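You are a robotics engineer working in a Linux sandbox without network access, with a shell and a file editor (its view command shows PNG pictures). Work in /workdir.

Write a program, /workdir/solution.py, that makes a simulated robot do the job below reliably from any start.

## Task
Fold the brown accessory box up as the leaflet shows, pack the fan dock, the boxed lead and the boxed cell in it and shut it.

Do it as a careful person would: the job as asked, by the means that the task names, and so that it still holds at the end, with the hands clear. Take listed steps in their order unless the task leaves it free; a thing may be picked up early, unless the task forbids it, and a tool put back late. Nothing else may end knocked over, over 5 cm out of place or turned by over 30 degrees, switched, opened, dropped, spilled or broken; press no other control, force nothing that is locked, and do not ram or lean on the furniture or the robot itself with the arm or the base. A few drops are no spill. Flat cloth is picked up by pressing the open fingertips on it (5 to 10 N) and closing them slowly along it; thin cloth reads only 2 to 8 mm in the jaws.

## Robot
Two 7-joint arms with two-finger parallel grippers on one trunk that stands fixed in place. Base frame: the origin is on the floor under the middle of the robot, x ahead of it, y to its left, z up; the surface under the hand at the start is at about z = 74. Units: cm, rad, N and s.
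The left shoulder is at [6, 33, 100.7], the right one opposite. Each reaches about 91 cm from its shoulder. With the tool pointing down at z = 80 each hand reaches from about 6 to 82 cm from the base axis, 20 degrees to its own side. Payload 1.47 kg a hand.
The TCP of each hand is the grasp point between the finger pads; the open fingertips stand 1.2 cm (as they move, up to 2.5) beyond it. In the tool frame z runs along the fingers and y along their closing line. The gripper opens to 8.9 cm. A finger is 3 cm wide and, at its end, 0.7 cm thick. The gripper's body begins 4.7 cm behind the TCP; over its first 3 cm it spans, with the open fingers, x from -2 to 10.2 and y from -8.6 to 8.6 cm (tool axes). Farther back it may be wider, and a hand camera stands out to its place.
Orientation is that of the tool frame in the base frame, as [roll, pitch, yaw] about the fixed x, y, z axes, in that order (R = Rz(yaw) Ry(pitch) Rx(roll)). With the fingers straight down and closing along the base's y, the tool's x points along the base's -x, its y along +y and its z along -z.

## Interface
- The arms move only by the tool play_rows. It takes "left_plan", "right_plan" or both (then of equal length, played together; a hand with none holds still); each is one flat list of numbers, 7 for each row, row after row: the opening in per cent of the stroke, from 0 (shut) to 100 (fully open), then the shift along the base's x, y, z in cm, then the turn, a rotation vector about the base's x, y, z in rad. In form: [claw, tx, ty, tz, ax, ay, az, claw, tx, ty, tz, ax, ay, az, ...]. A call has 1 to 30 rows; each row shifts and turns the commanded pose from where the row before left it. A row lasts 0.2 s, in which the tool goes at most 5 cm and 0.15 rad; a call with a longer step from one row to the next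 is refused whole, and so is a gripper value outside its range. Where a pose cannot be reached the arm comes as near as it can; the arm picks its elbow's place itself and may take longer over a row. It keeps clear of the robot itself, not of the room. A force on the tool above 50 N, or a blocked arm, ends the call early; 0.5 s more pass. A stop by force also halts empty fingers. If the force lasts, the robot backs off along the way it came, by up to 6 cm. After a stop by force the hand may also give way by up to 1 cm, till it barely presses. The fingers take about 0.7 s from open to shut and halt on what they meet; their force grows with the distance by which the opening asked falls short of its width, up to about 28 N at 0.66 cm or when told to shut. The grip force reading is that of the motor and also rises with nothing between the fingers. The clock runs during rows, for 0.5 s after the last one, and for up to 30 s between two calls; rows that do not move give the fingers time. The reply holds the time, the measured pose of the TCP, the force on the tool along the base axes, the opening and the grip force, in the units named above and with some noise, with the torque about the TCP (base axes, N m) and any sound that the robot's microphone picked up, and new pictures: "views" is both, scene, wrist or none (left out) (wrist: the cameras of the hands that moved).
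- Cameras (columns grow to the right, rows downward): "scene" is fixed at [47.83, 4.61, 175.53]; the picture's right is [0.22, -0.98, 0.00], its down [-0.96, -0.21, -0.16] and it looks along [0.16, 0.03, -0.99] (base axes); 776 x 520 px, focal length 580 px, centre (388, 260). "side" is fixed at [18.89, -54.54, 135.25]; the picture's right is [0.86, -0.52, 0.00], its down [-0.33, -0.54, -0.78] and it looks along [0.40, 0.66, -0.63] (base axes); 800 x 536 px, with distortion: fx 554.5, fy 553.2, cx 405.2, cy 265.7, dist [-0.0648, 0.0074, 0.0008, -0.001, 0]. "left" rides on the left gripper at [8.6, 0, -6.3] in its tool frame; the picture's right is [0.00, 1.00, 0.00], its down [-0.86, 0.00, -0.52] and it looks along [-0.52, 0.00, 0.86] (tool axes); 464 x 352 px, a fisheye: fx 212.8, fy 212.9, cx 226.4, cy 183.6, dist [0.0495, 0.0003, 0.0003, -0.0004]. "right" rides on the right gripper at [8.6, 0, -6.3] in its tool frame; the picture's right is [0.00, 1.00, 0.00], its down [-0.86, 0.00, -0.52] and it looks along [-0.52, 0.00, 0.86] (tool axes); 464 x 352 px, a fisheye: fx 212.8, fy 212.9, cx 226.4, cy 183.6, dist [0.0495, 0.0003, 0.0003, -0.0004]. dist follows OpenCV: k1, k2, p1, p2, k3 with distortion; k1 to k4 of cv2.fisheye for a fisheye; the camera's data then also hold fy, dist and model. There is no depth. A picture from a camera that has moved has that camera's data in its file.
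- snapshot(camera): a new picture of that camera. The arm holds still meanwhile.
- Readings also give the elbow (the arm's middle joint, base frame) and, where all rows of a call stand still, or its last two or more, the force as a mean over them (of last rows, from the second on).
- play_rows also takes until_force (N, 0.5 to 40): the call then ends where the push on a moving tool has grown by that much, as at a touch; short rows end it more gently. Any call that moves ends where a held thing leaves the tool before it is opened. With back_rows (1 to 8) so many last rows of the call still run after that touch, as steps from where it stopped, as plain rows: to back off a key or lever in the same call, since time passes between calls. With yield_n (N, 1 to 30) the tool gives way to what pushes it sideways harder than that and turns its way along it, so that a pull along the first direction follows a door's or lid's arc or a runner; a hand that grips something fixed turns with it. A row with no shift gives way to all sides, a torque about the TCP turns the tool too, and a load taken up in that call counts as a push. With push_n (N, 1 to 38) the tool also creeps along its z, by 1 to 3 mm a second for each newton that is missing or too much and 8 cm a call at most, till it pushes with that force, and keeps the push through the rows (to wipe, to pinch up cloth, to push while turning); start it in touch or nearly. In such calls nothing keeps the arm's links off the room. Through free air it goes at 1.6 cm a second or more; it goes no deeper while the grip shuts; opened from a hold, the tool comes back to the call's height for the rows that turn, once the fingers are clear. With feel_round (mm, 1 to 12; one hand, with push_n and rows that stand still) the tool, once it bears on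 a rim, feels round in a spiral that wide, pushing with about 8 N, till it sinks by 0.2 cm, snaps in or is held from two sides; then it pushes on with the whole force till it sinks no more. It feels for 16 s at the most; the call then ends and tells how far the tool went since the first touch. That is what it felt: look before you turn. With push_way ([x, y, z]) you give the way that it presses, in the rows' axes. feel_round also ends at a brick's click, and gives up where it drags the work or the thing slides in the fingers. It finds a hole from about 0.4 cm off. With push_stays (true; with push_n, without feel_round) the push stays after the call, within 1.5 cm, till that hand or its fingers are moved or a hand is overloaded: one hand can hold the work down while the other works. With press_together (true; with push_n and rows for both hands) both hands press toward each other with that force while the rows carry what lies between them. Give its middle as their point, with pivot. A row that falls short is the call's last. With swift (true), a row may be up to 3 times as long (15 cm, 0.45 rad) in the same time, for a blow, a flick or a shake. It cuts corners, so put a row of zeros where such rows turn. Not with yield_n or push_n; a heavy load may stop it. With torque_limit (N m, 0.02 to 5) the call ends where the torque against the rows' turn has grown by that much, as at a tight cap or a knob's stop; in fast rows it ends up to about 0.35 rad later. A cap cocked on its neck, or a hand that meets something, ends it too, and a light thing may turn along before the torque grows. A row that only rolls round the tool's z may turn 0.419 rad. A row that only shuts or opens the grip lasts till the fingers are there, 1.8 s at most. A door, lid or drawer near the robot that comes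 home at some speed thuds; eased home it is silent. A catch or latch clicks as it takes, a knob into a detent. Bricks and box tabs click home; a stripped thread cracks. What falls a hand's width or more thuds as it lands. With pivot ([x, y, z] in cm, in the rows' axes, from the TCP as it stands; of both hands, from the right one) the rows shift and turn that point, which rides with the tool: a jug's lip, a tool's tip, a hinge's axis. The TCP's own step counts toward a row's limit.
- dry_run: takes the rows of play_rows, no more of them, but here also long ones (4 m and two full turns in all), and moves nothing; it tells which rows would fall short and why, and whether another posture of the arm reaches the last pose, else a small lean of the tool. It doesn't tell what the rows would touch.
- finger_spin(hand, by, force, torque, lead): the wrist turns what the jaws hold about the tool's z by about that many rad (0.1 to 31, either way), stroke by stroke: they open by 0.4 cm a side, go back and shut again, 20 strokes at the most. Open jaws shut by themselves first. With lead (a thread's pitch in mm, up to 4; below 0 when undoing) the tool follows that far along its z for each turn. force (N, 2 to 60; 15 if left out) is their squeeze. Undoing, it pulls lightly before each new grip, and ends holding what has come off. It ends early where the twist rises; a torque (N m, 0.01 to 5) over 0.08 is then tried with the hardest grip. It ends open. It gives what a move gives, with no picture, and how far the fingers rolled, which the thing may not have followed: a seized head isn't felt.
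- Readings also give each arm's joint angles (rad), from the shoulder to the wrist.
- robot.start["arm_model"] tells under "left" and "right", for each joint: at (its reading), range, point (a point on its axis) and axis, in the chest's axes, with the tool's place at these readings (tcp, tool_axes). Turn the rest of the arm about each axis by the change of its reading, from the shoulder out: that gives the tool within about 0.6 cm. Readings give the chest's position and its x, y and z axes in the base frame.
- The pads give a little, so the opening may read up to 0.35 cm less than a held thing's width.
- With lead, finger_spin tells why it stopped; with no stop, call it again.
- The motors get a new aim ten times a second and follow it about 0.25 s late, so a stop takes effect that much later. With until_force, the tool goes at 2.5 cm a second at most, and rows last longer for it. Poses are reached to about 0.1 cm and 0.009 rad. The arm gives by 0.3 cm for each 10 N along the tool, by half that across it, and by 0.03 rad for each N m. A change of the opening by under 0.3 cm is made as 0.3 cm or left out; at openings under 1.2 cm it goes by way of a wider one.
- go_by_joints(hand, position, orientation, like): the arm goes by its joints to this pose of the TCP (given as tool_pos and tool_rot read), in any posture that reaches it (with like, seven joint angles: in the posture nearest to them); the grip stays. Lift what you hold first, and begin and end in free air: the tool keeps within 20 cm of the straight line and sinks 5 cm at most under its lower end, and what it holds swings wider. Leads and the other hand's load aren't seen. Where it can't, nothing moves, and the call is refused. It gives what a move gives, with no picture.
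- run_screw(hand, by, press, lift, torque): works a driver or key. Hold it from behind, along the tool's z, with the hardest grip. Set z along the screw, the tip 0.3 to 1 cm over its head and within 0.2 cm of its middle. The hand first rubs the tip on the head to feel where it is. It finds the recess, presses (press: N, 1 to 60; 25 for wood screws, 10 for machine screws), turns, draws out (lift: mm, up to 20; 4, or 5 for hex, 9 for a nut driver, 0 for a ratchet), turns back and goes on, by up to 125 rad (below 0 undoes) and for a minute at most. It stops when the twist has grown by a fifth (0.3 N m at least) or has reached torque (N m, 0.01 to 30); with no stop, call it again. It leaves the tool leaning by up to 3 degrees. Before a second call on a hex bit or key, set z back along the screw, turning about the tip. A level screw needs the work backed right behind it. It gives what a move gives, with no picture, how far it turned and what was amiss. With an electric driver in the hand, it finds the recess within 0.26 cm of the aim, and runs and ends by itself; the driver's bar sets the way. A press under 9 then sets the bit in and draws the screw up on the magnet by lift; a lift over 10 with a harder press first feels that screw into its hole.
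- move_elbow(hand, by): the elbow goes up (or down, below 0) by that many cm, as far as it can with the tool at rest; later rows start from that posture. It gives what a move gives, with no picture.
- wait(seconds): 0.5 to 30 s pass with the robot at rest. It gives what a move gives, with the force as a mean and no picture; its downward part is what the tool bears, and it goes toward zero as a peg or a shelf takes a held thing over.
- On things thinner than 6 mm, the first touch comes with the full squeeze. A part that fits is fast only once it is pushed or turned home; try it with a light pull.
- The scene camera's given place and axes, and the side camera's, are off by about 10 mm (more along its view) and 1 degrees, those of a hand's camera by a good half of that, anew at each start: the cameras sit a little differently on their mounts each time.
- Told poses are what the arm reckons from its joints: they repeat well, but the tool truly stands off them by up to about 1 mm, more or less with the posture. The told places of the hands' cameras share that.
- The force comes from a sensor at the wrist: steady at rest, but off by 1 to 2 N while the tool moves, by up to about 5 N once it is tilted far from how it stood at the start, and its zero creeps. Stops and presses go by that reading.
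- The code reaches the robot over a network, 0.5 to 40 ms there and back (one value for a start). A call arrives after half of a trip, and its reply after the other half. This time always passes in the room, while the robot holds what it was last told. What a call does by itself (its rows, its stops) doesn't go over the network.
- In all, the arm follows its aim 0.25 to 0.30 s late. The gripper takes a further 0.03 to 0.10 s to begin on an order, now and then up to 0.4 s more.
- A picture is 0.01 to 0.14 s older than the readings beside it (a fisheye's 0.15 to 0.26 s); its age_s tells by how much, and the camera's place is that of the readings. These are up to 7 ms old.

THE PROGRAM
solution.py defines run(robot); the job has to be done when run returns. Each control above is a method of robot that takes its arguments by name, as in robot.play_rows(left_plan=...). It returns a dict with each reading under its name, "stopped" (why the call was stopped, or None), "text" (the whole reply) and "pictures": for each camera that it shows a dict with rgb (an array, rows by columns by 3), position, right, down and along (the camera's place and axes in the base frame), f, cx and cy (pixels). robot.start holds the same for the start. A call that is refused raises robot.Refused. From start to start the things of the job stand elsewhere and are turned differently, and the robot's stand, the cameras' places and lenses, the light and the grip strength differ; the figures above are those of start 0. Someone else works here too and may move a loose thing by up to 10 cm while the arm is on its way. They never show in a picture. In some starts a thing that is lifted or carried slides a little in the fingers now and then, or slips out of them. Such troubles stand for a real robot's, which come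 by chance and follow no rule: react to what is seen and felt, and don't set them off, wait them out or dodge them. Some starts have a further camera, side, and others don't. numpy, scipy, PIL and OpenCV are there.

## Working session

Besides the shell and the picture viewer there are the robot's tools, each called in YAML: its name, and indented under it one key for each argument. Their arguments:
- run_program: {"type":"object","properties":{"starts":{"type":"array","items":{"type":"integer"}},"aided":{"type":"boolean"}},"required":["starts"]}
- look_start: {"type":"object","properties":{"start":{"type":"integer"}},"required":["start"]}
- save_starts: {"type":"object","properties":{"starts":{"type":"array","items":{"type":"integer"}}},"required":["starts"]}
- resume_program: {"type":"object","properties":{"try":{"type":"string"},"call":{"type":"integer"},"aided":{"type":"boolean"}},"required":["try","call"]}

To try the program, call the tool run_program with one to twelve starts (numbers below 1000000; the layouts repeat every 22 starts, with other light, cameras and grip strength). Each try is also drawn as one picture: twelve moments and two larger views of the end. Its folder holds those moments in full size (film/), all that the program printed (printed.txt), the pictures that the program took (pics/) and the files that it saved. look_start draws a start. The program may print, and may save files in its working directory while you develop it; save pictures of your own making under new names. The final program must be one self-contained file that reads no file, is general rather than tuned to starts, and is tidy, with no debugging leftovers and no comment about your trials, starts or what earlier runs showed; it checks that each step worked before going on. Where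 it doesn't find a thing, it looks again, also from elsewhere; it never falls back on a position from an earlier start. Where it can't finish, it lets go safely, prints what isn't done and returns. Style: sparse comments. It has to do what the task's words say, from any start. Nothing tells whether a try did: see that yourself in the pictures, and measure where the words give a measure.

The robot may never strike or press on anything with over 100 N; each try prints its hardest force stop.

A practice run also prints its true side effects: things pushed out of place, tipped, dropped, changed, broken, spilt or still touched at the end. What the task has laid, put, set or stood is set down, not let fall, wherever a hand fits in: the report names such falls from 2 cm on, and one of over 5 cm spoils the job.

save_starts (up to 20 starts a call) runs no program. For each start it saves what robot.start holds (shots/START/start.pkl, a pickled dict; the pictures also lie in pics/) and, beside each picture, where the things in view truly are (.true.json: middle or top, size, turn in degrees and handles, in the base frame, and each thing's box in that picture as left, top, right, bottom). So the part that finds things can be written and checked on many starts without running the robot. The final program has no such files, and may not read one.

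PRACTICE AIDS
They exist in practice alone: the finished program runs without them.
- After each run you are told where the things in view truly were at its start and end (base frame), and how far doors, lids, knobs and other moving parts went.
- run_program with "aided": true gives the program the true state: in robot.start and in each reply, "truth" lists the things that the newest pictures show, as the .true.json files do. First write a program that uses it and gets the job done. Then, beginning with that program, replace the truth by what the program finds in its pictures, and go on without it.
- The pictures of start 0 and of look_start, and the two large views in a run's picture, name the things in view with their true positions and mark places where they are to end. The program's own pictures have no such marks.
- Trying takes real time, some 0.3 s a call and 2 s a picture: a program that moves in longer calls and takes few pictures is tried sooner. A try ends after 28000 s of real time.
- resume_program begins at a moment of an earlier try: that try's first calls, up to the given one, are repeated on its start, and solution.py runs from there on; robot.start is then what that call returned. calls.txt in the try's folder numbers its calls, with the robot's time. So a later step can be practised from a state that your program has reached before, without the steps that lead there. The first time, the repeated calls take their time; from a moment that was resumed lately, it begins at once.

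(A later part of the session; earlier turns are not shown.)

View /workdir/tmp/a.png

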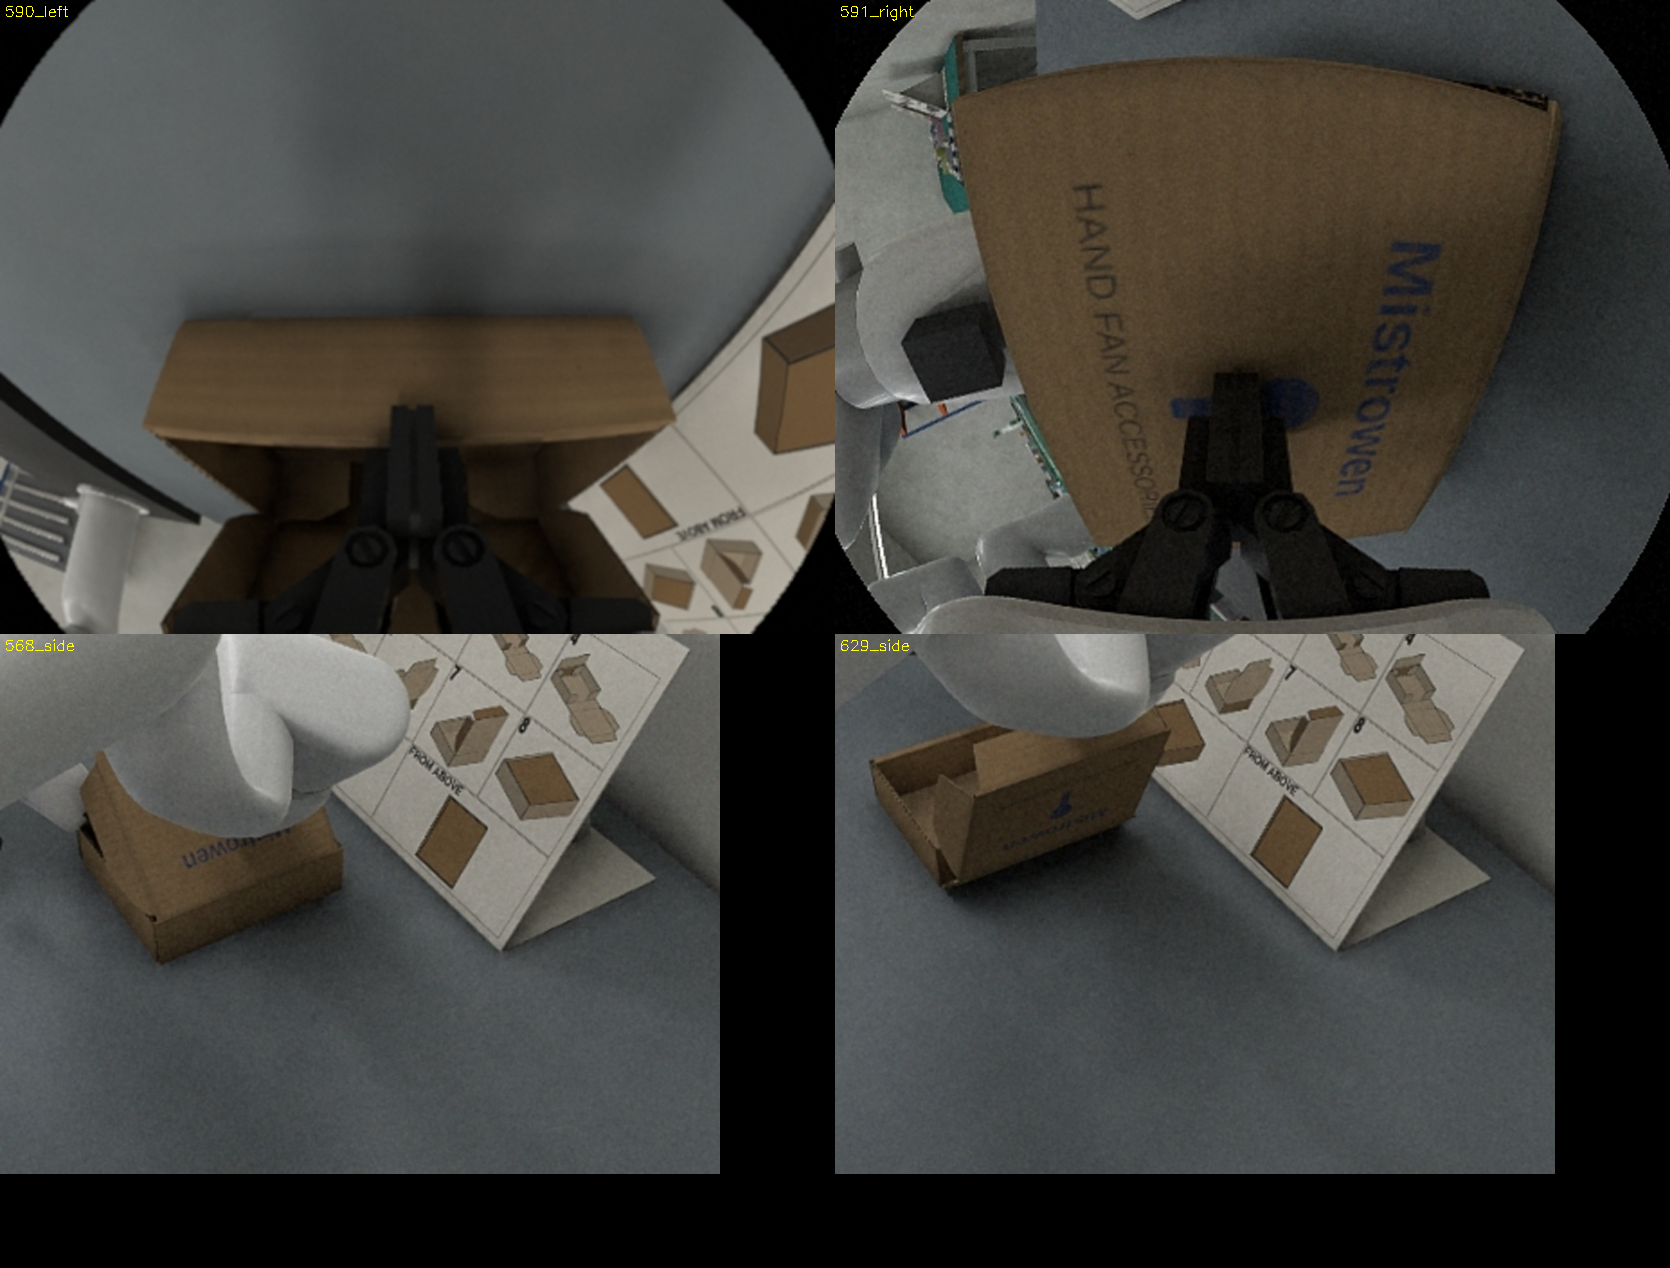

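```bash
cd /workdir && ls runs | tail -5 && wc -l dev/*.py && cat dev/core.py
```

```text
043_start15
044_start15
045_start15
046_start15
047_start15
   70 dev/aid.py
  189 dev/core.py
   14 dev/e1.py
   22 dev/e2.py
   30 dev/e3.py
   36 dev/e4.py
   38 dev/e5.py
   42 dev/e6.py
   22 dev/e7.py
  199 dev/fold.py
  100 dev/lib0.py
   10 dev/m1.py
   33 dev/m2.py
   18 dev/m3.py
   16 dev/mont.py
   26 dev/ortho.py
  865 total
import re

import numpy as np
from scipy.spatial.transform import Rotation

HANDS = ("left", "right")
STROKE = 8.87
FINGER = 0.7
X, Y, Z = np.eye(3)


class Failed(Exception):
    pass


def vec(*v):
    return np.array(v, float)


def unit(v):
    return v / np.linalg.norm(v)


def turn(axis, degrees):
    return Rotation.from_rotvec(np.radians(degrees) * np.asarray(axis, float)).as_matrix()


def rotvec(R):
    return Rotation.from_matrix(R).as_rotvec()


def sin(degrees):
    return np.sin(np.radians(degrees))


def cos(degrees):
    return np.cos(np.radians(degrees))


def tip_reach(width):
    """How far the fingertips stand beyond the TCP at this opening."""
    return np.sqrt(5.5 ** 2 - (width / 2 - 0.89) ** 2) - 2.99


def attitude(camera, lean=0.0, toward=X):
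    """Fingers down, the wrist leaning `toward`, the hand camera on the side `camera`."""
    R = np.column_stack([camera, np.cross(-Z, camera), -Z])
    return turn(unit(np.cross(Z, toward)), lean) @ R


class Pose:
    """A hand's pose, given by the point midway between its fingertips."""

    def __init__(self, tip, R, width=0.0):
        self.tip, self.R, self.width = np.array(tip, float), R, width

    @property
    def tcp(self):
        return self.tip - self.R[:, 2] * tip_reach(self.width)

    def shifted(self, by):
        return Pose(self.tip + by, self.R, self.width)

    def opened(self, width):
        return Pose(self.tip, self.R, width)


class Chain:
    """Kinematics of one arm."""

    def __init__(self, model, chest):
        self.at, self.range = np.array(model["at"]), np.array(model["range"])
        self.points = np.array(model["point"]) + chest
        self.axes = np.array([unit(np.array(a)) for a in model["axis"]])
        self.tcp = np.array(model["tcp"]) + chest
        self.R = Rotation.from_matrix(np.array(model["tool_axes"]).T).as_matrix()

    def forward(self, q):
        R, t, points, axes = np.eye(3), np.zeros(3), [], []
        steps = Rotation.from_rotvec(self.axes * (q - self.at)[:, None]).as_matrix()
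        for point, axis, step in zip(self.points, self.axes, steps):
            points.append(R @ point + t)
            axes.append(R @ axis)
            t, R = t + R @ (point - step @ point), R @ step
        return R @ self.tcp + t, R @ self.R, np.array(points), np.array(axes)

    def solve(self, pose):
        """Joint angles with the elbow up and out, or None if out of reach."""
        q, free = vec(0.4, 0.3, 0.15, 1.6, 0, 1.2, 0), [0, 1, 3, 4, 5, 6]
        for _ in range(80):
            p, R, points, axes = self.forward(q)
            miss = np.r_[pose.tcp - p, 30 * rotvec(pose.R @ R.T)]
            if np.linalg.norm(miss) < 0.05:
                q[6] = (q[6] + np.pi) % (2 * np.pi) - np.pi
                return q
            J = np.vstack([np.cross(axes, p - points).T, 30 * axes.T])[:, free]
            step = np.linalg.solve(J.T @ J + np.eye(6), J.T @ miss)
            q[free] += step * min(1, 0.5 / np.abs(step).max())
        return None


class Arms:
    """Plays poses on the robot and keeps track of what was commanded."""

    def __init__(self, robot):
        self.robot, self.reply = robot, robot.start
        chest = np.array(robot.start["chest position"])
        self.chain = {h: Chain(robot.start["arm_model"][h], chest) for h in HANDS}
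        self.aim = {}
        for h in HANDS:
            self.aim[h] = self.pose(h, self.width(h) if self.width(h) > 0.2 else 0.0)

    def width(self, hand):
        return min(STROKE, max(0.0, self.reply[hand + "_grip_width"]))

    def force(self, hand):
        return np.array(self.reply[hand + "_contact_force"])

    def joints(self, hand):
        return np.array(self.reply[hand + "_joint angles"])

    def pose(self, hand, width=None):
        """The measured pose."""
        width = self.aim[hand].width if width is None else width
        R = Rotation.from_euler("xyz", self.reply[hand + "_tool_rot"]).as_matrix()
        return Pose(self.reply[hand + "_tool_pos"] + R[:, 2] * tip_reach(width), R, width)

    def rows(self, hand, poses, step, swing):
        last, out = self.aim[hand], []
        for pose in poses:
            spin = rotvec(pose.R @ last.R.T)
            way = max(np.linalg.norm(pose.tip - last.tip), np.linalg.norm(pose.tcp - last.tcp))
            n = max(1, int(np.ceil(max(way / step, np.linalg.norm(spin) / swing) - 1e-6)))
            for k in np.arange(1, n + 1) / n:
                R = Rotation.from_rotvec(spin * k).as_matrix() @ last.R
                out.append(Pose(last.tip + k * (pose.tip - last.tip), R, last.width + k * (pose.width - last.width)))
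            last = pose
        return out

    def play(self, paths, step=3.5, swing=0.14, carrying=False, **options):
        """Runs each hand through its poses; False if the robot stopped on the way."""
        rows = {h: self.rows(h, path, step, swing) for h, path in paths.items()}
        first, count = 0, max(len(r) for r in rows.values())
        while first < count:
            plans = {h + "_plan": [] for h in rows}
            for h, r in rows.items():
                for i in range(first, min(count, first + 30)):
                    pose, last = r[min(i, len(r) - 1)], self.aim[h]
                    row = [min(100, 100 * pose.width / STROKE), *(pose.tcp - last.tcp), *rotvec(pose.R @ last.R.T)]
                    plans[h + "_plan"] += [float(v) for v in row]
                    self.aim[h] = pose
            self.reply = self.robot.play_rows(**plans, **options)
            stopped = self.reply["stopped"]
            if stopped or "push_n" in options:
                for h in rows:
                    self.aim[h] = self.pose(h)
            if not stopped:
                first += 30
                continue
            released = re.search(r"row (\d+).*left the tool", stopped)
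            if carrying or not released:
                return False
            done = min(first + int(released[1]), count - 1)
            rest = {h: r[min(done, len(r) - 1):] for h, r in rows.items()}
            return self.play(rest, step, swing, **options)
        return True

    def move(self, hand, *poses, **options):
        return self.play({hand: poses}, **options)

    def shift(self, hand, by, **options):
        return self.move(hand, self.aim[hand].shifted(by), **options)

    def grip(self, hand, width):
        aim = self.aim[hand]
        pose = Pose(aim.tcp + aim.R[:, 2] * tip_reach(width), aim.R, width)
        self.move(hand, pose, pose)

    def swing_to(self, hand, pose):
        """Goes to a pose in free air, ending in the preferred posture."""
        q = self.chain[hand].solve(pose)
        if q is None:
            raise Failed("a place is out of the %s hand's reach" % hand)
        if abs(pose.width - self.aim[hand].width) > 0.05:
            self.grip(hand, pose.width)
        self.reply = self.robot.go_by_joints(
            hand=hand, position=pose.tcp.tolist(),
            orientation=Rotation.from_matrix(pose.R).as_euler("xyz").tolist(), like=q.tolist())
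        self.aim[hand] = self.pose(hand)
```

```bash
cd /workdir && cat dev/fold.py && cat dev/aid.py && cat dev/mk.sh && cat dev/m1.py && cat dev/m2.py
```

```text
CARD = 0.3
SIDE_X, WALL = 9.65, 4.9
FRONT_Y, BACK_Y = 8.15, -8.15
EAR_Y, EAR = 7.75, 5.5
ROLL_TOP, INNER = 0.72, 4.6
LID, FLAP = 15.3, 4.0
WING_X, WING = 9.2, 3.8


DBG = 30


class Frame:
    """The box's axes: y toward the front wall, x across it away from the robot, z = 0 on the table."""

    def __init__(self, origin, heading):
        self.origin, self.heading = np.array(origin, float), heading
        self.y = vec(cos(heading), sin(heading), 0)
        self.x = np.cross(self.y, Z) * (1 if self.y[1] >= 0 else -1)
        self.axes = np.column_stack([self.x, self.y, Z])

    def at(self, x, y, z=0.0):
        return self.origin + self.axes @ vec(x, y, z)

    def local(self, point):
        return (point - self.origin) @ self.axes


class Job:
    def __init__(self, robot):
        self.arms = Arms(robot)
        self.table = 74.0

    def set_box(self, box):
        self.box = box
        self.front, self.back = HANDS if box.y[1] >= 0 else HANDS[::-1]

    def outward(self, hand):
        return self.box.y if hand == self.front else -self.box.y

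    def rise(self, hand, height=15.0):
        aim = self.arms.aim[hand]
        if aim.tip[2] < self.table + height - 0.5:
            self.arms.shift(hand, Z * (self.table + height - aim.tip[2]))

    def travel(self, hand, pose, height=15.0):
        """Goes over everything to a point straight above the pose."""
        self.rise(hand, height)
        self.arms.swing_to(hand, pose.shifted(Z * max(0, self.table + height - pose.tip[2])))

    def park(self, hand):
        spot = self.box.at(-4, 0, 20) + 26 * self.outward(hand)
        self.travel(hand, Pose(spot, attitude(self.outward(hand))))

    def hold(self, hand, x, y, force=30.0, lean=20.0):
        """Presses the card onto the table and stays there."""
        out = self.outward(hand)
        pose = Pose(self.box.at(x, y, CARD + 1.5 * sin(lean) + 0.3), attitude(out, lean, out))
        if np.linalg.norm(rotvec(pose.R @ self.arms.aim[hand].R.T)) < 0.2 and self.arms.aim[hand].tip[2] < self.table + 2:
            self.arms.move(hand, self.arms.aim[hand].shifted(1.5 * Z), pose.shifted(Z), pose, step=2)
        else:
            self.travel(hand, pose)
            self.arms.move(hand, pose.shifted(Z), pose)
        self.arms.move(hand, *[pose] * 6, push_n=force, push_stays=True, push_way=[0, 0, -1])

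    def prise(self, hand, crease, out, length, camera, angle, push=18.0):
        """Lifts a flat panel by the friction of a fingertip on its edge; returns where its crease was felt."""
        arms, R = self.arms, attitude(camera)

        def at(d, z):
            return Pose(crease + out * (d + FINGER) + Z * z, R)

        def felt():
            tip = arms.pose(hand).tip - crease
            return tip @ out - FINGER, tip[2], (arms.force(hand) - free) @ out, (arms.force(hand) - free)[2]

        self.travel(hand, at(length + 1.2, 0.6))
        arms.move(hand, at(length + 1.2, 0.7))
        free = arms.force(hand)
        arms.move(hand, at(length + 1.2, -0.5), step=0.12, until_force=4)
        floor = felt()[1]
        d, z = length - 0.4, floor - 0.2
        arms.move(hand, at(length + 1.1, z))
        for _ in range(7):
            arms.move(hand, at(d, z), step=0.35)
            edge, height, against, up = felt()
            log("   push %.2f %.2f  edge %.2f h %.2f F %.1f up %.1f" % (d, z, edge, height, against, up))
            if against - 0.3 * up > push - 1.5 and up > 1.5:
                break
            d -= np.clip((push + 0.3 * up - against) / 13, 0, 0.6)
            z -= np.clip((4 - up) / 25, -0.15, 0.2)
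        preload = edge - d
        crease = crease + out * (edge - length)
        path = []
        for a in np.arange(0.0, angle + 0.1, 12.5 / length):
            r = length - preload * np.interp(a, [20, 60], [1, 0.6])
            path.append(at(r * cos(a), floor + r * sin(a) + np.interp(a * length, [0, 30], [z - floor, 0.15]) * cos(a)))
        for k in range(0,len(path),DBG):
            arms.move(hand, *path[k:k+DBG])
            log("   top", np.array(felt()), end='')
            note("prised",[{'left':'right','right':'left'}[hand]])
        loaded = felt()[2] > 2.5
        arms.move(hand, at((length + 0.6) * cos(angle), (length + 0.6) * sin(angle)),
                  at(length + 1.2, (length + 0.6) * sin(angle)), step=1.2)
        return crease, loaded

    def sweep(self, hand, crease, out, length, camera, angle, dwell=0, preload=0.35):
        """Takes a raised panel on with the face of an upright finger and bends it over to the angle."""
        arms, R = self.arms, attitude(camera)

        def at(d, z):
            return Pose(crease + out * (d + FINGER) + Z * z, R)

        arms.move(hand, at(length + 1.5, 0.15))
        path = []
        for a in np.arange(0.0, angle, 5.0).tolist() + [angle]:
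            r = length - np.interp(a, [20, 60, 90], [preload, 0.35, 0.9])
            z = max(0.15, length * sin(a) - np.interp(a, [0, 60], [0.9 - preload, 0.9])) if a < 90 else r * sin(a)
            path.append(at(r * cos(a) + CARD / 2 * sin(a), z + CARD * max(0, -cos(a))))
        arms.move(hand, *path, step=0.45)
        if dwell:
            arms.robot.wait(seconds=dwell)
        log(" swept", arms.force(hand), end="")
        note("swept")
        if angle > 90:
            back = [at((length + 0.8) * cos(a), (length + 0.8) * sin(a)) for a in np.arange(min(angle, 140), 89, -12.0)]
        else:
            back = [at(length, path[-1].tip[2] - crease[2])]
        arms.move(hand, *back, at(length + 1.5, length + 2), step=1.5)

    def raise_side(self, sign, dwell=0):
        self.hold(self.back, -3.0 * sign, -2.0)
        look(self)
        crease, out = self.box.at(sign * SIDE_X, 2.0), sign * self.box.x
        crease, ok = self.prise(self.front, crease, out, WALL, self.box.y, 55)
        note("released")
        self.sweep(self.front, crease, out, WALL, self.box.y, 142, dwell)
        note("side")

    def fold_ear(self, hand, sign, end, angle=145, dwell=3, first=0.0):
        """Turns an ear in about its upright crease."""
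        box, arms = self.box, self.arms
        R = attitude(end * box.y)
        path = []
        for a in np.arange(first, angle + 0.1, 7.5).tolist() + [angle]:
            along = vec(-sign * sin(a), end * cos(a), 0)
            normal = vec(sign * cos(a), end * sin(a), 0)
            corner = vec(1.0 * np.sign(normal[0]), 1.5 * np.sign(normal[1]), 0) * np.minimum(1, 4 * abs(normal))
            p = vec(sign * SIDE_X, end * EAR_Y, 1.6) + 3.8 * along + CARD / 2 * normal + corner
            path.append(Pose(box.at(*p), R))
        start = path[0].shifted(3.0 * sign * box.x * (first == 0))
        self.travel(hand, start, 9.0)
        if not arms.move(hand, start, until_force=8):
            raise Failed("no room beside an ear")
        arms.move(hand, *path, step=0.8)
        arms.robot.wait(seconds=dwell)
        log(" ear", arms.force(hand))
        note("ear held")
        k = max(0, int((52 - first) / 7.5))
        arms.move(hand, *path[-2:k:-2], path[k], path[k].shifted(7 * Z), step=2)
        note("ear")

    def roll_pose(self, s, z, lean, width, corner=0.0):
        """The inner finger's pad edge (corner = 0) or outer edge (1) at s inside the front crease and height z."""
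        box = self.box
        across = -box.y * cos(lean) + Z * sin(lean)
        tip = box.at(0, FRONT_Y - s, z) - across * (width / 2 + corner * FINGER)
        return Pose(tip, attitude(box.x, lean, box.y), width)

    def roll_front(self):
        box, arms, hand, at = self.box, self.arms, self.front, self.roll_pose
        crease, ok = self.prise(hand, box.at(0, FRONT_Y + WALL), box.y, ROLL_TOP + INNER, box.x, 60)
        note("released")
        self.sweep(hand, crease, box.y, ROLL_TOP + INNER, box.x, 160, 8)
        note("creased")
        self.sweep(hand, crease - WALL * box.y, box.y, WALL + 0.3, box.x, 88, preload=0.9)
        note("front up")
        self.tuck()

    def tuck(self):
        box, arms, hand, at = self.box, self.arms, self.front, self.roll_pose
        look(self)

        def backing(s, z, width):
            return at(s + width * cos(45), z + width * sin(45), 45, width)

        arms.move(hand, backing(-8, 6, 8), backing(-5.5, 2.6, 8))
        arms.move(hand, backing(-2.5, 2.6, 8), backing(-0.15, 2.6, 7), step=0.5)
        note("backed", ["right"])
        for s, z, lean in [(3.9, 6.2, 45), (4.1, 5.0, 33), (3.86, 3.7, 22), (3.2, 2.6, 10), (2.55, 2.0, 0), (1.74, 1.6, 0), (1.2, 1.5, 0)]:
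            arms.move(hand, at(s, z, lean, (s + 0.15) / cos(lean)), step=0.4, swing=0.07)
            log(s, z, arms.width(hand), arms.force(hand), end="")
            note("roll", ["right"])
        arms.move(hand, at(0.55, 1.5, 0, 0.4), step=0.2)
        log("squeeze", arms.width(hand), arms.force(hand)); note("squeezed")
        arms.grip(hand, 3.0)
        note("opened")


np.set_printoptions(precision=2, suppress=True, linewidth=200)
TRUE = {}
SHORT = {"right side": "nS", "left side": "fS", "right front ear": "nFE", "left front ear": "fFE", "right back ear": "nBE", "left back ear": "fBE",
         "front wall": "FW", "wall top": "WT", "inner wall": "IW", "back wall": "BW", "lid": "LID", "lid flap": "FL", "right lid wing": "nW", "left lid wing": "fW"}
ROBOT = [None]
CAMS = ["left", "right"]


def log(*a, **k):
    print(*a, **k)


def truth(cams=None):
    seen = {}
    for c in cams or CAMS:
        for t in ROBOT[0].snapshot(camera=c).get("truth") or []:
            seen[t["name"].replace("brown accessory box", "").strip() or "box"] = t
    TRUE.update(seen)
    return seen


def note(tag, cams=None):
    s = truth(cams)
    b = s.get("box")
    print("  [%s #%d]" % (tag, ROBOT[0].n), b and (b["centre"], b["yaw"], b["tilt"]), " ".join("%s=%.0f" % (v, s[k]["now"]) for k, v in SHORT.items() if k in s and abs(s[k]["now"]) > 0.5))


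def look(job):
    s = truth()
    if "box" not in s:
        s = truth(["side", "scene"])
    b = s["box"]
    heading = b["yaw"] + 270.0
    if "right side" in s and "left side" in s:
        d = np.array(s["left side"]["pivot"]) - s["right side"]["pivot"]
        h = np.degrees(np.arctan2(d[1], d[0])) + 90
        heading += np.clip((h - heading + 180) % 360 - 180, -0.5, 0.5)
    job.set_box(Frame([b["centre"][0], b["centre"][1], 74.0], heading))


class Spy:
    def __init__(self, robot):
        self.r = robot
        self.n = 0
        self.start = robot.start
        self.Refused = robot.Refused
        if "arm_model" not in self.start:
            self.start["arm_model"] = MODEL

    def __getattr__(self, name):
        def call(**kw):
            self.n += 1
            rep = getattr(self.r, name)(**kw)
            x = [l for l in rep["text"].split("\n") if not l.startswith(("left", "right", "chest", "t:", "stops so far")) and "as much as was asked" not in l]
            if x and name != "snapshot":
                print("NOTE", name, [l[:150] for l in x])
            return rep
        return call


def begin(robot):
    robot = ROBOT[0] = Spy(robot)
    job = Job(robot)
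    look(job)
    return job


MODEL = {'left': {'at': [1.32732, -0.70721, -0.76376, 2.18533, -0.46653, 1.51704, -2.41554], 'range': [[-3.05433, 3.05433], [-2.02458, 2.05949], [-3.05433, 3.05433], [-0.05236, 3.15905], [-3.05433, 3.05433], [-1.65806, 3.10669], [-3.05433, 3.05433]], 'point': [[6.0, 33.0, 0.0], [6.0, 33.0, 0.0], [1.41, 51.48, 22.27], [5.63, 49.55, 24.74], [33.81, 29.21, 29.77], [33.81, 29.21, 29.77], [39.48, 24.17, 20.06]], 'axis': [[0.0, 0.0, -1.0], [0.9705, 0.2411, 0.0], [0.1567, -0.6306, -0.7602], [0.5742, 0.6844, -0.4493], [-0.7469, 0.6627, 0.0549], [0.6637, 0.748, -0.0002], [0.001, -0.0006, 1.0]], 'slides': [False, False, False, False, False, False, False], 'tcp': [39.47, 24.18, 5.08], 'tool_axes': [[-1.0, -0.0003, 0.001], [-0.0002, 1.0, 0.0006], [-0.001, 0.0006, -1.0]]}, 'right': {'at': [0.50615, -0.00646, 0.06842, 1.96262, 0.00017, 1.1849, -2.56651], 'range': [[-3.05433, 3.05433], [-2.02458, 2.05949], [-3.05433, 3.05433], [-0.05236, 3.15905], [-3.05433, 3.05433], [-1.65806, 3.10669], [-3.05433, 3.05433]], 'point': [[6.0, -33.0, 0.0], [6.0, -33.0, 0.0], [5.84, -33.09, 29.3], [10.24, -30.24, 29.33], [39.33, -11.41, 23.64], [39.33, -11.41, 23.64], [45.72, -7.28, 13.94]], 'axis': [[0.0, 0.0, 1.0], [-0.4848, 0.8746, 0.0], [-0.0056, -0.0031, 1.0], [-0.5434, 0.8395, -0.0004], [0.778, 0.5034, -0.376], [-0.5433, 0.8395, -0.0002], [0.0005, 0.0001, -1.0]], 'slides': [False, False, False, False, False, False, False], 'tcp': [45.73, -7.28, -1.04], 'tool_axes': [[-1.0, 0.0006, -0.0005], [0.0006, 1.0, 0.0001], [0.0005, 0.0001, -1.0]]}}
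#!/bin/bash
cd /workdir; cat dev/core.py dev/fold.py dev/aid.py "$1" > solution.py; python3 -c "import ast;ast.parse(open('solution.py').read())"
def run(robot):
    j=begin(robot)
    j.park(j.front); j.park(j.back)
    j.raise_side(-1,10)
    j.raise_side(1,10)
    j.park(j.back); j.hold(j.front,0,2,15); look(j)
    j.fold_ear(j.back,1,-1); j.fold_ear(j.back,-1,-1)
    j.park(j.front); j.hold(j.back,0,-3.5); look(j)
    j.fold_ear(j.front,1,1); j.fold_ear(j.front,-1,1)
    note('ears',['side','scene','left','right'])
def run(robot):
    j=begin(robot)
    box=j.box; arms=j.arms
    hand=j.back
    R=attitude(box.x,45,-box.y)
    def touching(y,z): return Pose(box.at(0,y,z)-FINGER*(box.y+Z)*sin(45),R)
    def over(e,r):
        p=touching(BACK_Y+r*cos(e)-0.15*sin(e),5.1+r*sin(e)+0.15*cos(e))
        return p
    arms.move(hand,touching(-17,14),step=1.5)
    arms.grip(j.front,3.0)
    a=arms.aim[j.front]
    arms.move(j.front,a.shifted(-6*a.R[:,2]),a.shifted(-6*a.R[:,2]+8*box.y+3*Z))
    note('let go')
    look(j); box=j.box
    RF=attitude(box.y,20,box.y)
    p=Pose(box.at(0,6.8+1.5*cos(20),5.25+0.3),RF)
    j.travel(j.front,p,12); arms.move(j.front,p.shifted(Z),p)
    arms.move(j.front,*[p]*6,push_n=20,push_stays=True,push_way=[0,0,-1])
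    log(box.local(arms.pose(j.front).tip)); note('hold')
    for e in (90,70,50,35,27,22,18,14,10):
        arms.move(hand,over(e,9.3),step=0.8)
        log(e,arms.force(hand),arms.force(j.front),end=''); note('over',['left','right'])
    arms.move(j.front,p.shifted(1.0*Z),p.shifted(1.0*Z+3*box.y),p.shifted(5*Z+8*box.y),step=1)
    note('off')
    for e in (5,0,-3):
        arms.move(hand,over(e,9.3),step=0.5)
        log(e,arms.force(hand),end=''); note('over',['left','right'])
    robot.wait(seconds=10)
    arms.shift(hand,3*Z,step=0.5); arms.shift(hand,8*Z)
    note('free',['left','right','side'])
    robot.wait(seconds=10)
    note('free',['left','right','side'])
```

```bash
cd /workdir && ls tmp | head -80; ls runs/047_start15 runs/047_start15/pics | head -60; cat runs/042_start15/solution.py | sed -n '/^def run/,$p'; cat runs/040_start15/solution.py | sed -n '/^def run/,$p'; cat runs/044_start15/solution.py | sed -n '/^def run/,$p';cat runs/045_start15/solution.py | sed -n '/^def run/,$p'
```

```text
a.png
b.png
m0.png
m1.png
runs/047_start15:
calls.txt
film
film.png
pics
printed.txt
solution.py

runs/047_start15/pics:
563_side.json
563_side.png
564_left.json
564_left.png
565_right.json
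565_right.png
569_left.json
569_left.png
570_right.json
570_right.png
571_left.json
571_left.png
572_right.json
572_right.png
578_left.json
578_left.png
579_right.json
579_right.png
581_left.json
581_left.png
582_right.json
582_right.png
584_left.json
584_left.png
585_right.json
585_right.png
587_left.json
587_left.png
588_right.json
588_right.png
590_left.json
590_left.png
591_right.json
591_right.png
593_left.json
593_left.png
594_right.json
594_right.png
596_left.json
596_left.png
597_right.json
597_right.png
599_left.json
599_left.png
600_right.json
600_right.png
602_left.json
602_left.png
603_right.json
603_right.png
605_left.json
def run(robot):
    j=begin(robot)
    box=j.box; arms=j.arms
    j.park(j.back)
    j.rise(j.front)
    look(j); box=j.box
    R=attitude(box.x,35,box.y)
    p=Pose(box.at(0,3,0.3+0.7*sin(35)+0.3),R)
    j.travel(j.front,p)
    arms.move(j.front,p.shifted(Z),p)
    arms.move(j.front,*[p]*6,push_n=20,push_stays=True,push_way=[0,0,-1])
    look(j); box=j.box
    note('hold')
    j.fold_ear(j.back,1,-1,160,3,52.5)
    j.fold_ear(j.back,-1,-1,170,3,52.5)
def run(robot):
    global DBG
    j=begin(robot)
    box=j.box; arms=j.arms
    DBG=2
    for sign in (1,):
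        crease,out=box.at(sign*WING_X,-22.5),sign*box.x
        crease,ok=j.prise(j.back,crease,out,WING,-box.y,58,push=18)
        note('released')
        j.sweep(j.back,crease,out,WING,-box.y,145,5,preload=0.6)
        note('wing')
    j.park(j.back)
    j.rise(j.front)
    look(j); box=j.box
    R=attitude(box.x,50,box.y)
    p=Pose(box.at(0,7.8-0.7*cos(50),5.2+0.7*sin(50)+0.3),R)
    j.travel(j.front,p)
    arms.move(j.front,p.shifted(Z),p)
    arms.move(j.front,*[p]*6,push_n=25,push_stays=True,push_way=[0,0,-1])
    look(j); box=j.box
    note('hold')
    hand=j.back
    def carried(a,w,depth=1.2):
        hinge=box.at(0,BACK_Y,0.15)
        up=-box.y*cos(a)+Z*sin(a); nrm=box.y*sin(a)+Z*cos(a)
        return Pose(hinge+up*(20.25+depth*sin(5))+nrm*depth, attitude(box.x,a-5,box.y),w)
    j.travel(hand,carried(0,3)); arms.move(hand,carried(0,3,5)); arms.move(hand,carried(0,3),until_force=8)
    arms.move(hand,carried(0,0),carried(0,0)); log(arms.width(hand))
    for a0 in (0,20,40):
        arms.move(hand,*[carried(a,0) for a in range(a0+5,a0+21,5)],step=1.2)
        log(arms.force(hand),end=''); note('lift')
    arms.move(hand,carried(60,4),carried(60,4,5))
    note('released')
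def run(robot):
    j=begin(robot)
    box=j.box; arms=j.arms
    j.park(j.back)
    j.rise(j.front,12)
    R=attitude(box.x,24,box.y)
    p=Pose(box.at(0,-3,0.3+0.7*sin(24)+0.3),R)
    j.travel(j.front,p,12)
    arms.move(j.front,p.shifted(Z),p,until_force=10)
    arms.move(j.front,*[p]*6,push_n=20,push_stays=True,push_way=[0,0,-1])
    look(j); box=j.box
    note('hold')
    hand=j.back
    def carried(a,w,depth=1.2):
        hinge=box.at(0,BACK_Y,0.15)
        up=-box.y*cos(a)+Z*sin(a); nrm=box.y*sin(a)+Z*cos(a)
        return Pose(hinge+up*(20.25+depth*sin(5))+nrm*depth, attitude(box.x,a-5,box.y),w)
    j.travel(hand,carried(0,3)); arms.move(hand,carried(0,3,5)); arms.move(hand,carried(0,3),until_force=8)
    arms.move(hand,carried(0,0),carried(0,0)); log(arms.width(hand))
    for a0 in (0,25):
        arms.move(hand,*[carried(a,0) for a in range(a0+5,a0+26,5)],step=1.2)
        log(arms.force(hand),end=''); note('lift')
    arms.move(hand,carried(50,4),carried(50,4,5))
    note('released')
    R=attitude(box.x)
    def at(y,z): return Pose(box.at(0,y-FINGER,z),R)
    arms.move(hand,at(-31,20),at(-31,7))
    for a in (30,45,60,75,90,95):
        r=20.3-np.interp(a,[20,40,60,90],[0.6,0.8,1.2,2.5])
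        z=r*sin(a)+0.15-np.interp(a,[20,45,60,90],[2,2,1.5,0])
        arms.move(hand,at(BACK_Y-r*cos(a)-0.15*sin(a),z),step=0.8)
        log(a,arms.force(hand),end=''); note('up')
def run(robot):
    j=begin(robot)
    box=j.box; arms=j.arms
    j.park(j.back)
    j.rise(j.front,12)
    look(j); box=j.box
    R=attitude(-box.x,35,-box.x)
    p=Pose(box.at(-5,7.8,3.0),R,3.0)
    j.travel(j.front,p.shifted(-6*R[:,2]),12)
    arms.move(j.front,p.shifted(-6*R[:,2]))
    arms.move(j.front,p,until_force=10)
    arms.grip(j.front,0); log(arms.width(j.front),arms.force(j.front))
    look(j); box=j.box
    note('hold')
    hand=j.back
    R=attitude(box.x,45,-box.y)
    def touching(y,z): return Pose(box.at(0,y,z)-FINGER*(box.y+Z)*sin(45),R)
    def under(a,d):
        if a<45: return touching(BACK_Y-20.3*cos(a)+d*sin(45),20.3*sin(a)-d*sin(45))
        return touching(BACK_Y-(20.3-d)*cos(a)-0.15*sin(a),(20.3-d)*sin(a))
    def over(e,r): return touching(BACK_Y+r*cos(e)-0.15*sin(e),5.1+r*sin(e)+0.15*cos(e)+ (1.0 if e<45 else 0)*0)
    j.travel(hand,touching(-32,1.3)); arms.move(hand,touching(-32,1.3)); arms.move(hand,touching(-26.5,1.3),step=1)
    for a,d in ((15,2.5),(30,2.5),(45,2.5),(60,3),(75,4.5),(90,6)):
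        arms.move(hand,under(a,d),step=1.2)
        log(a,arms.force(hand),end=''); note('up')
    for e in (75,60,45,35):
        arms.move(hand,over(e,9.3),step=1.2)
        log(e,arms.force(hand),end=''); note('over',['left','right','side'])
```

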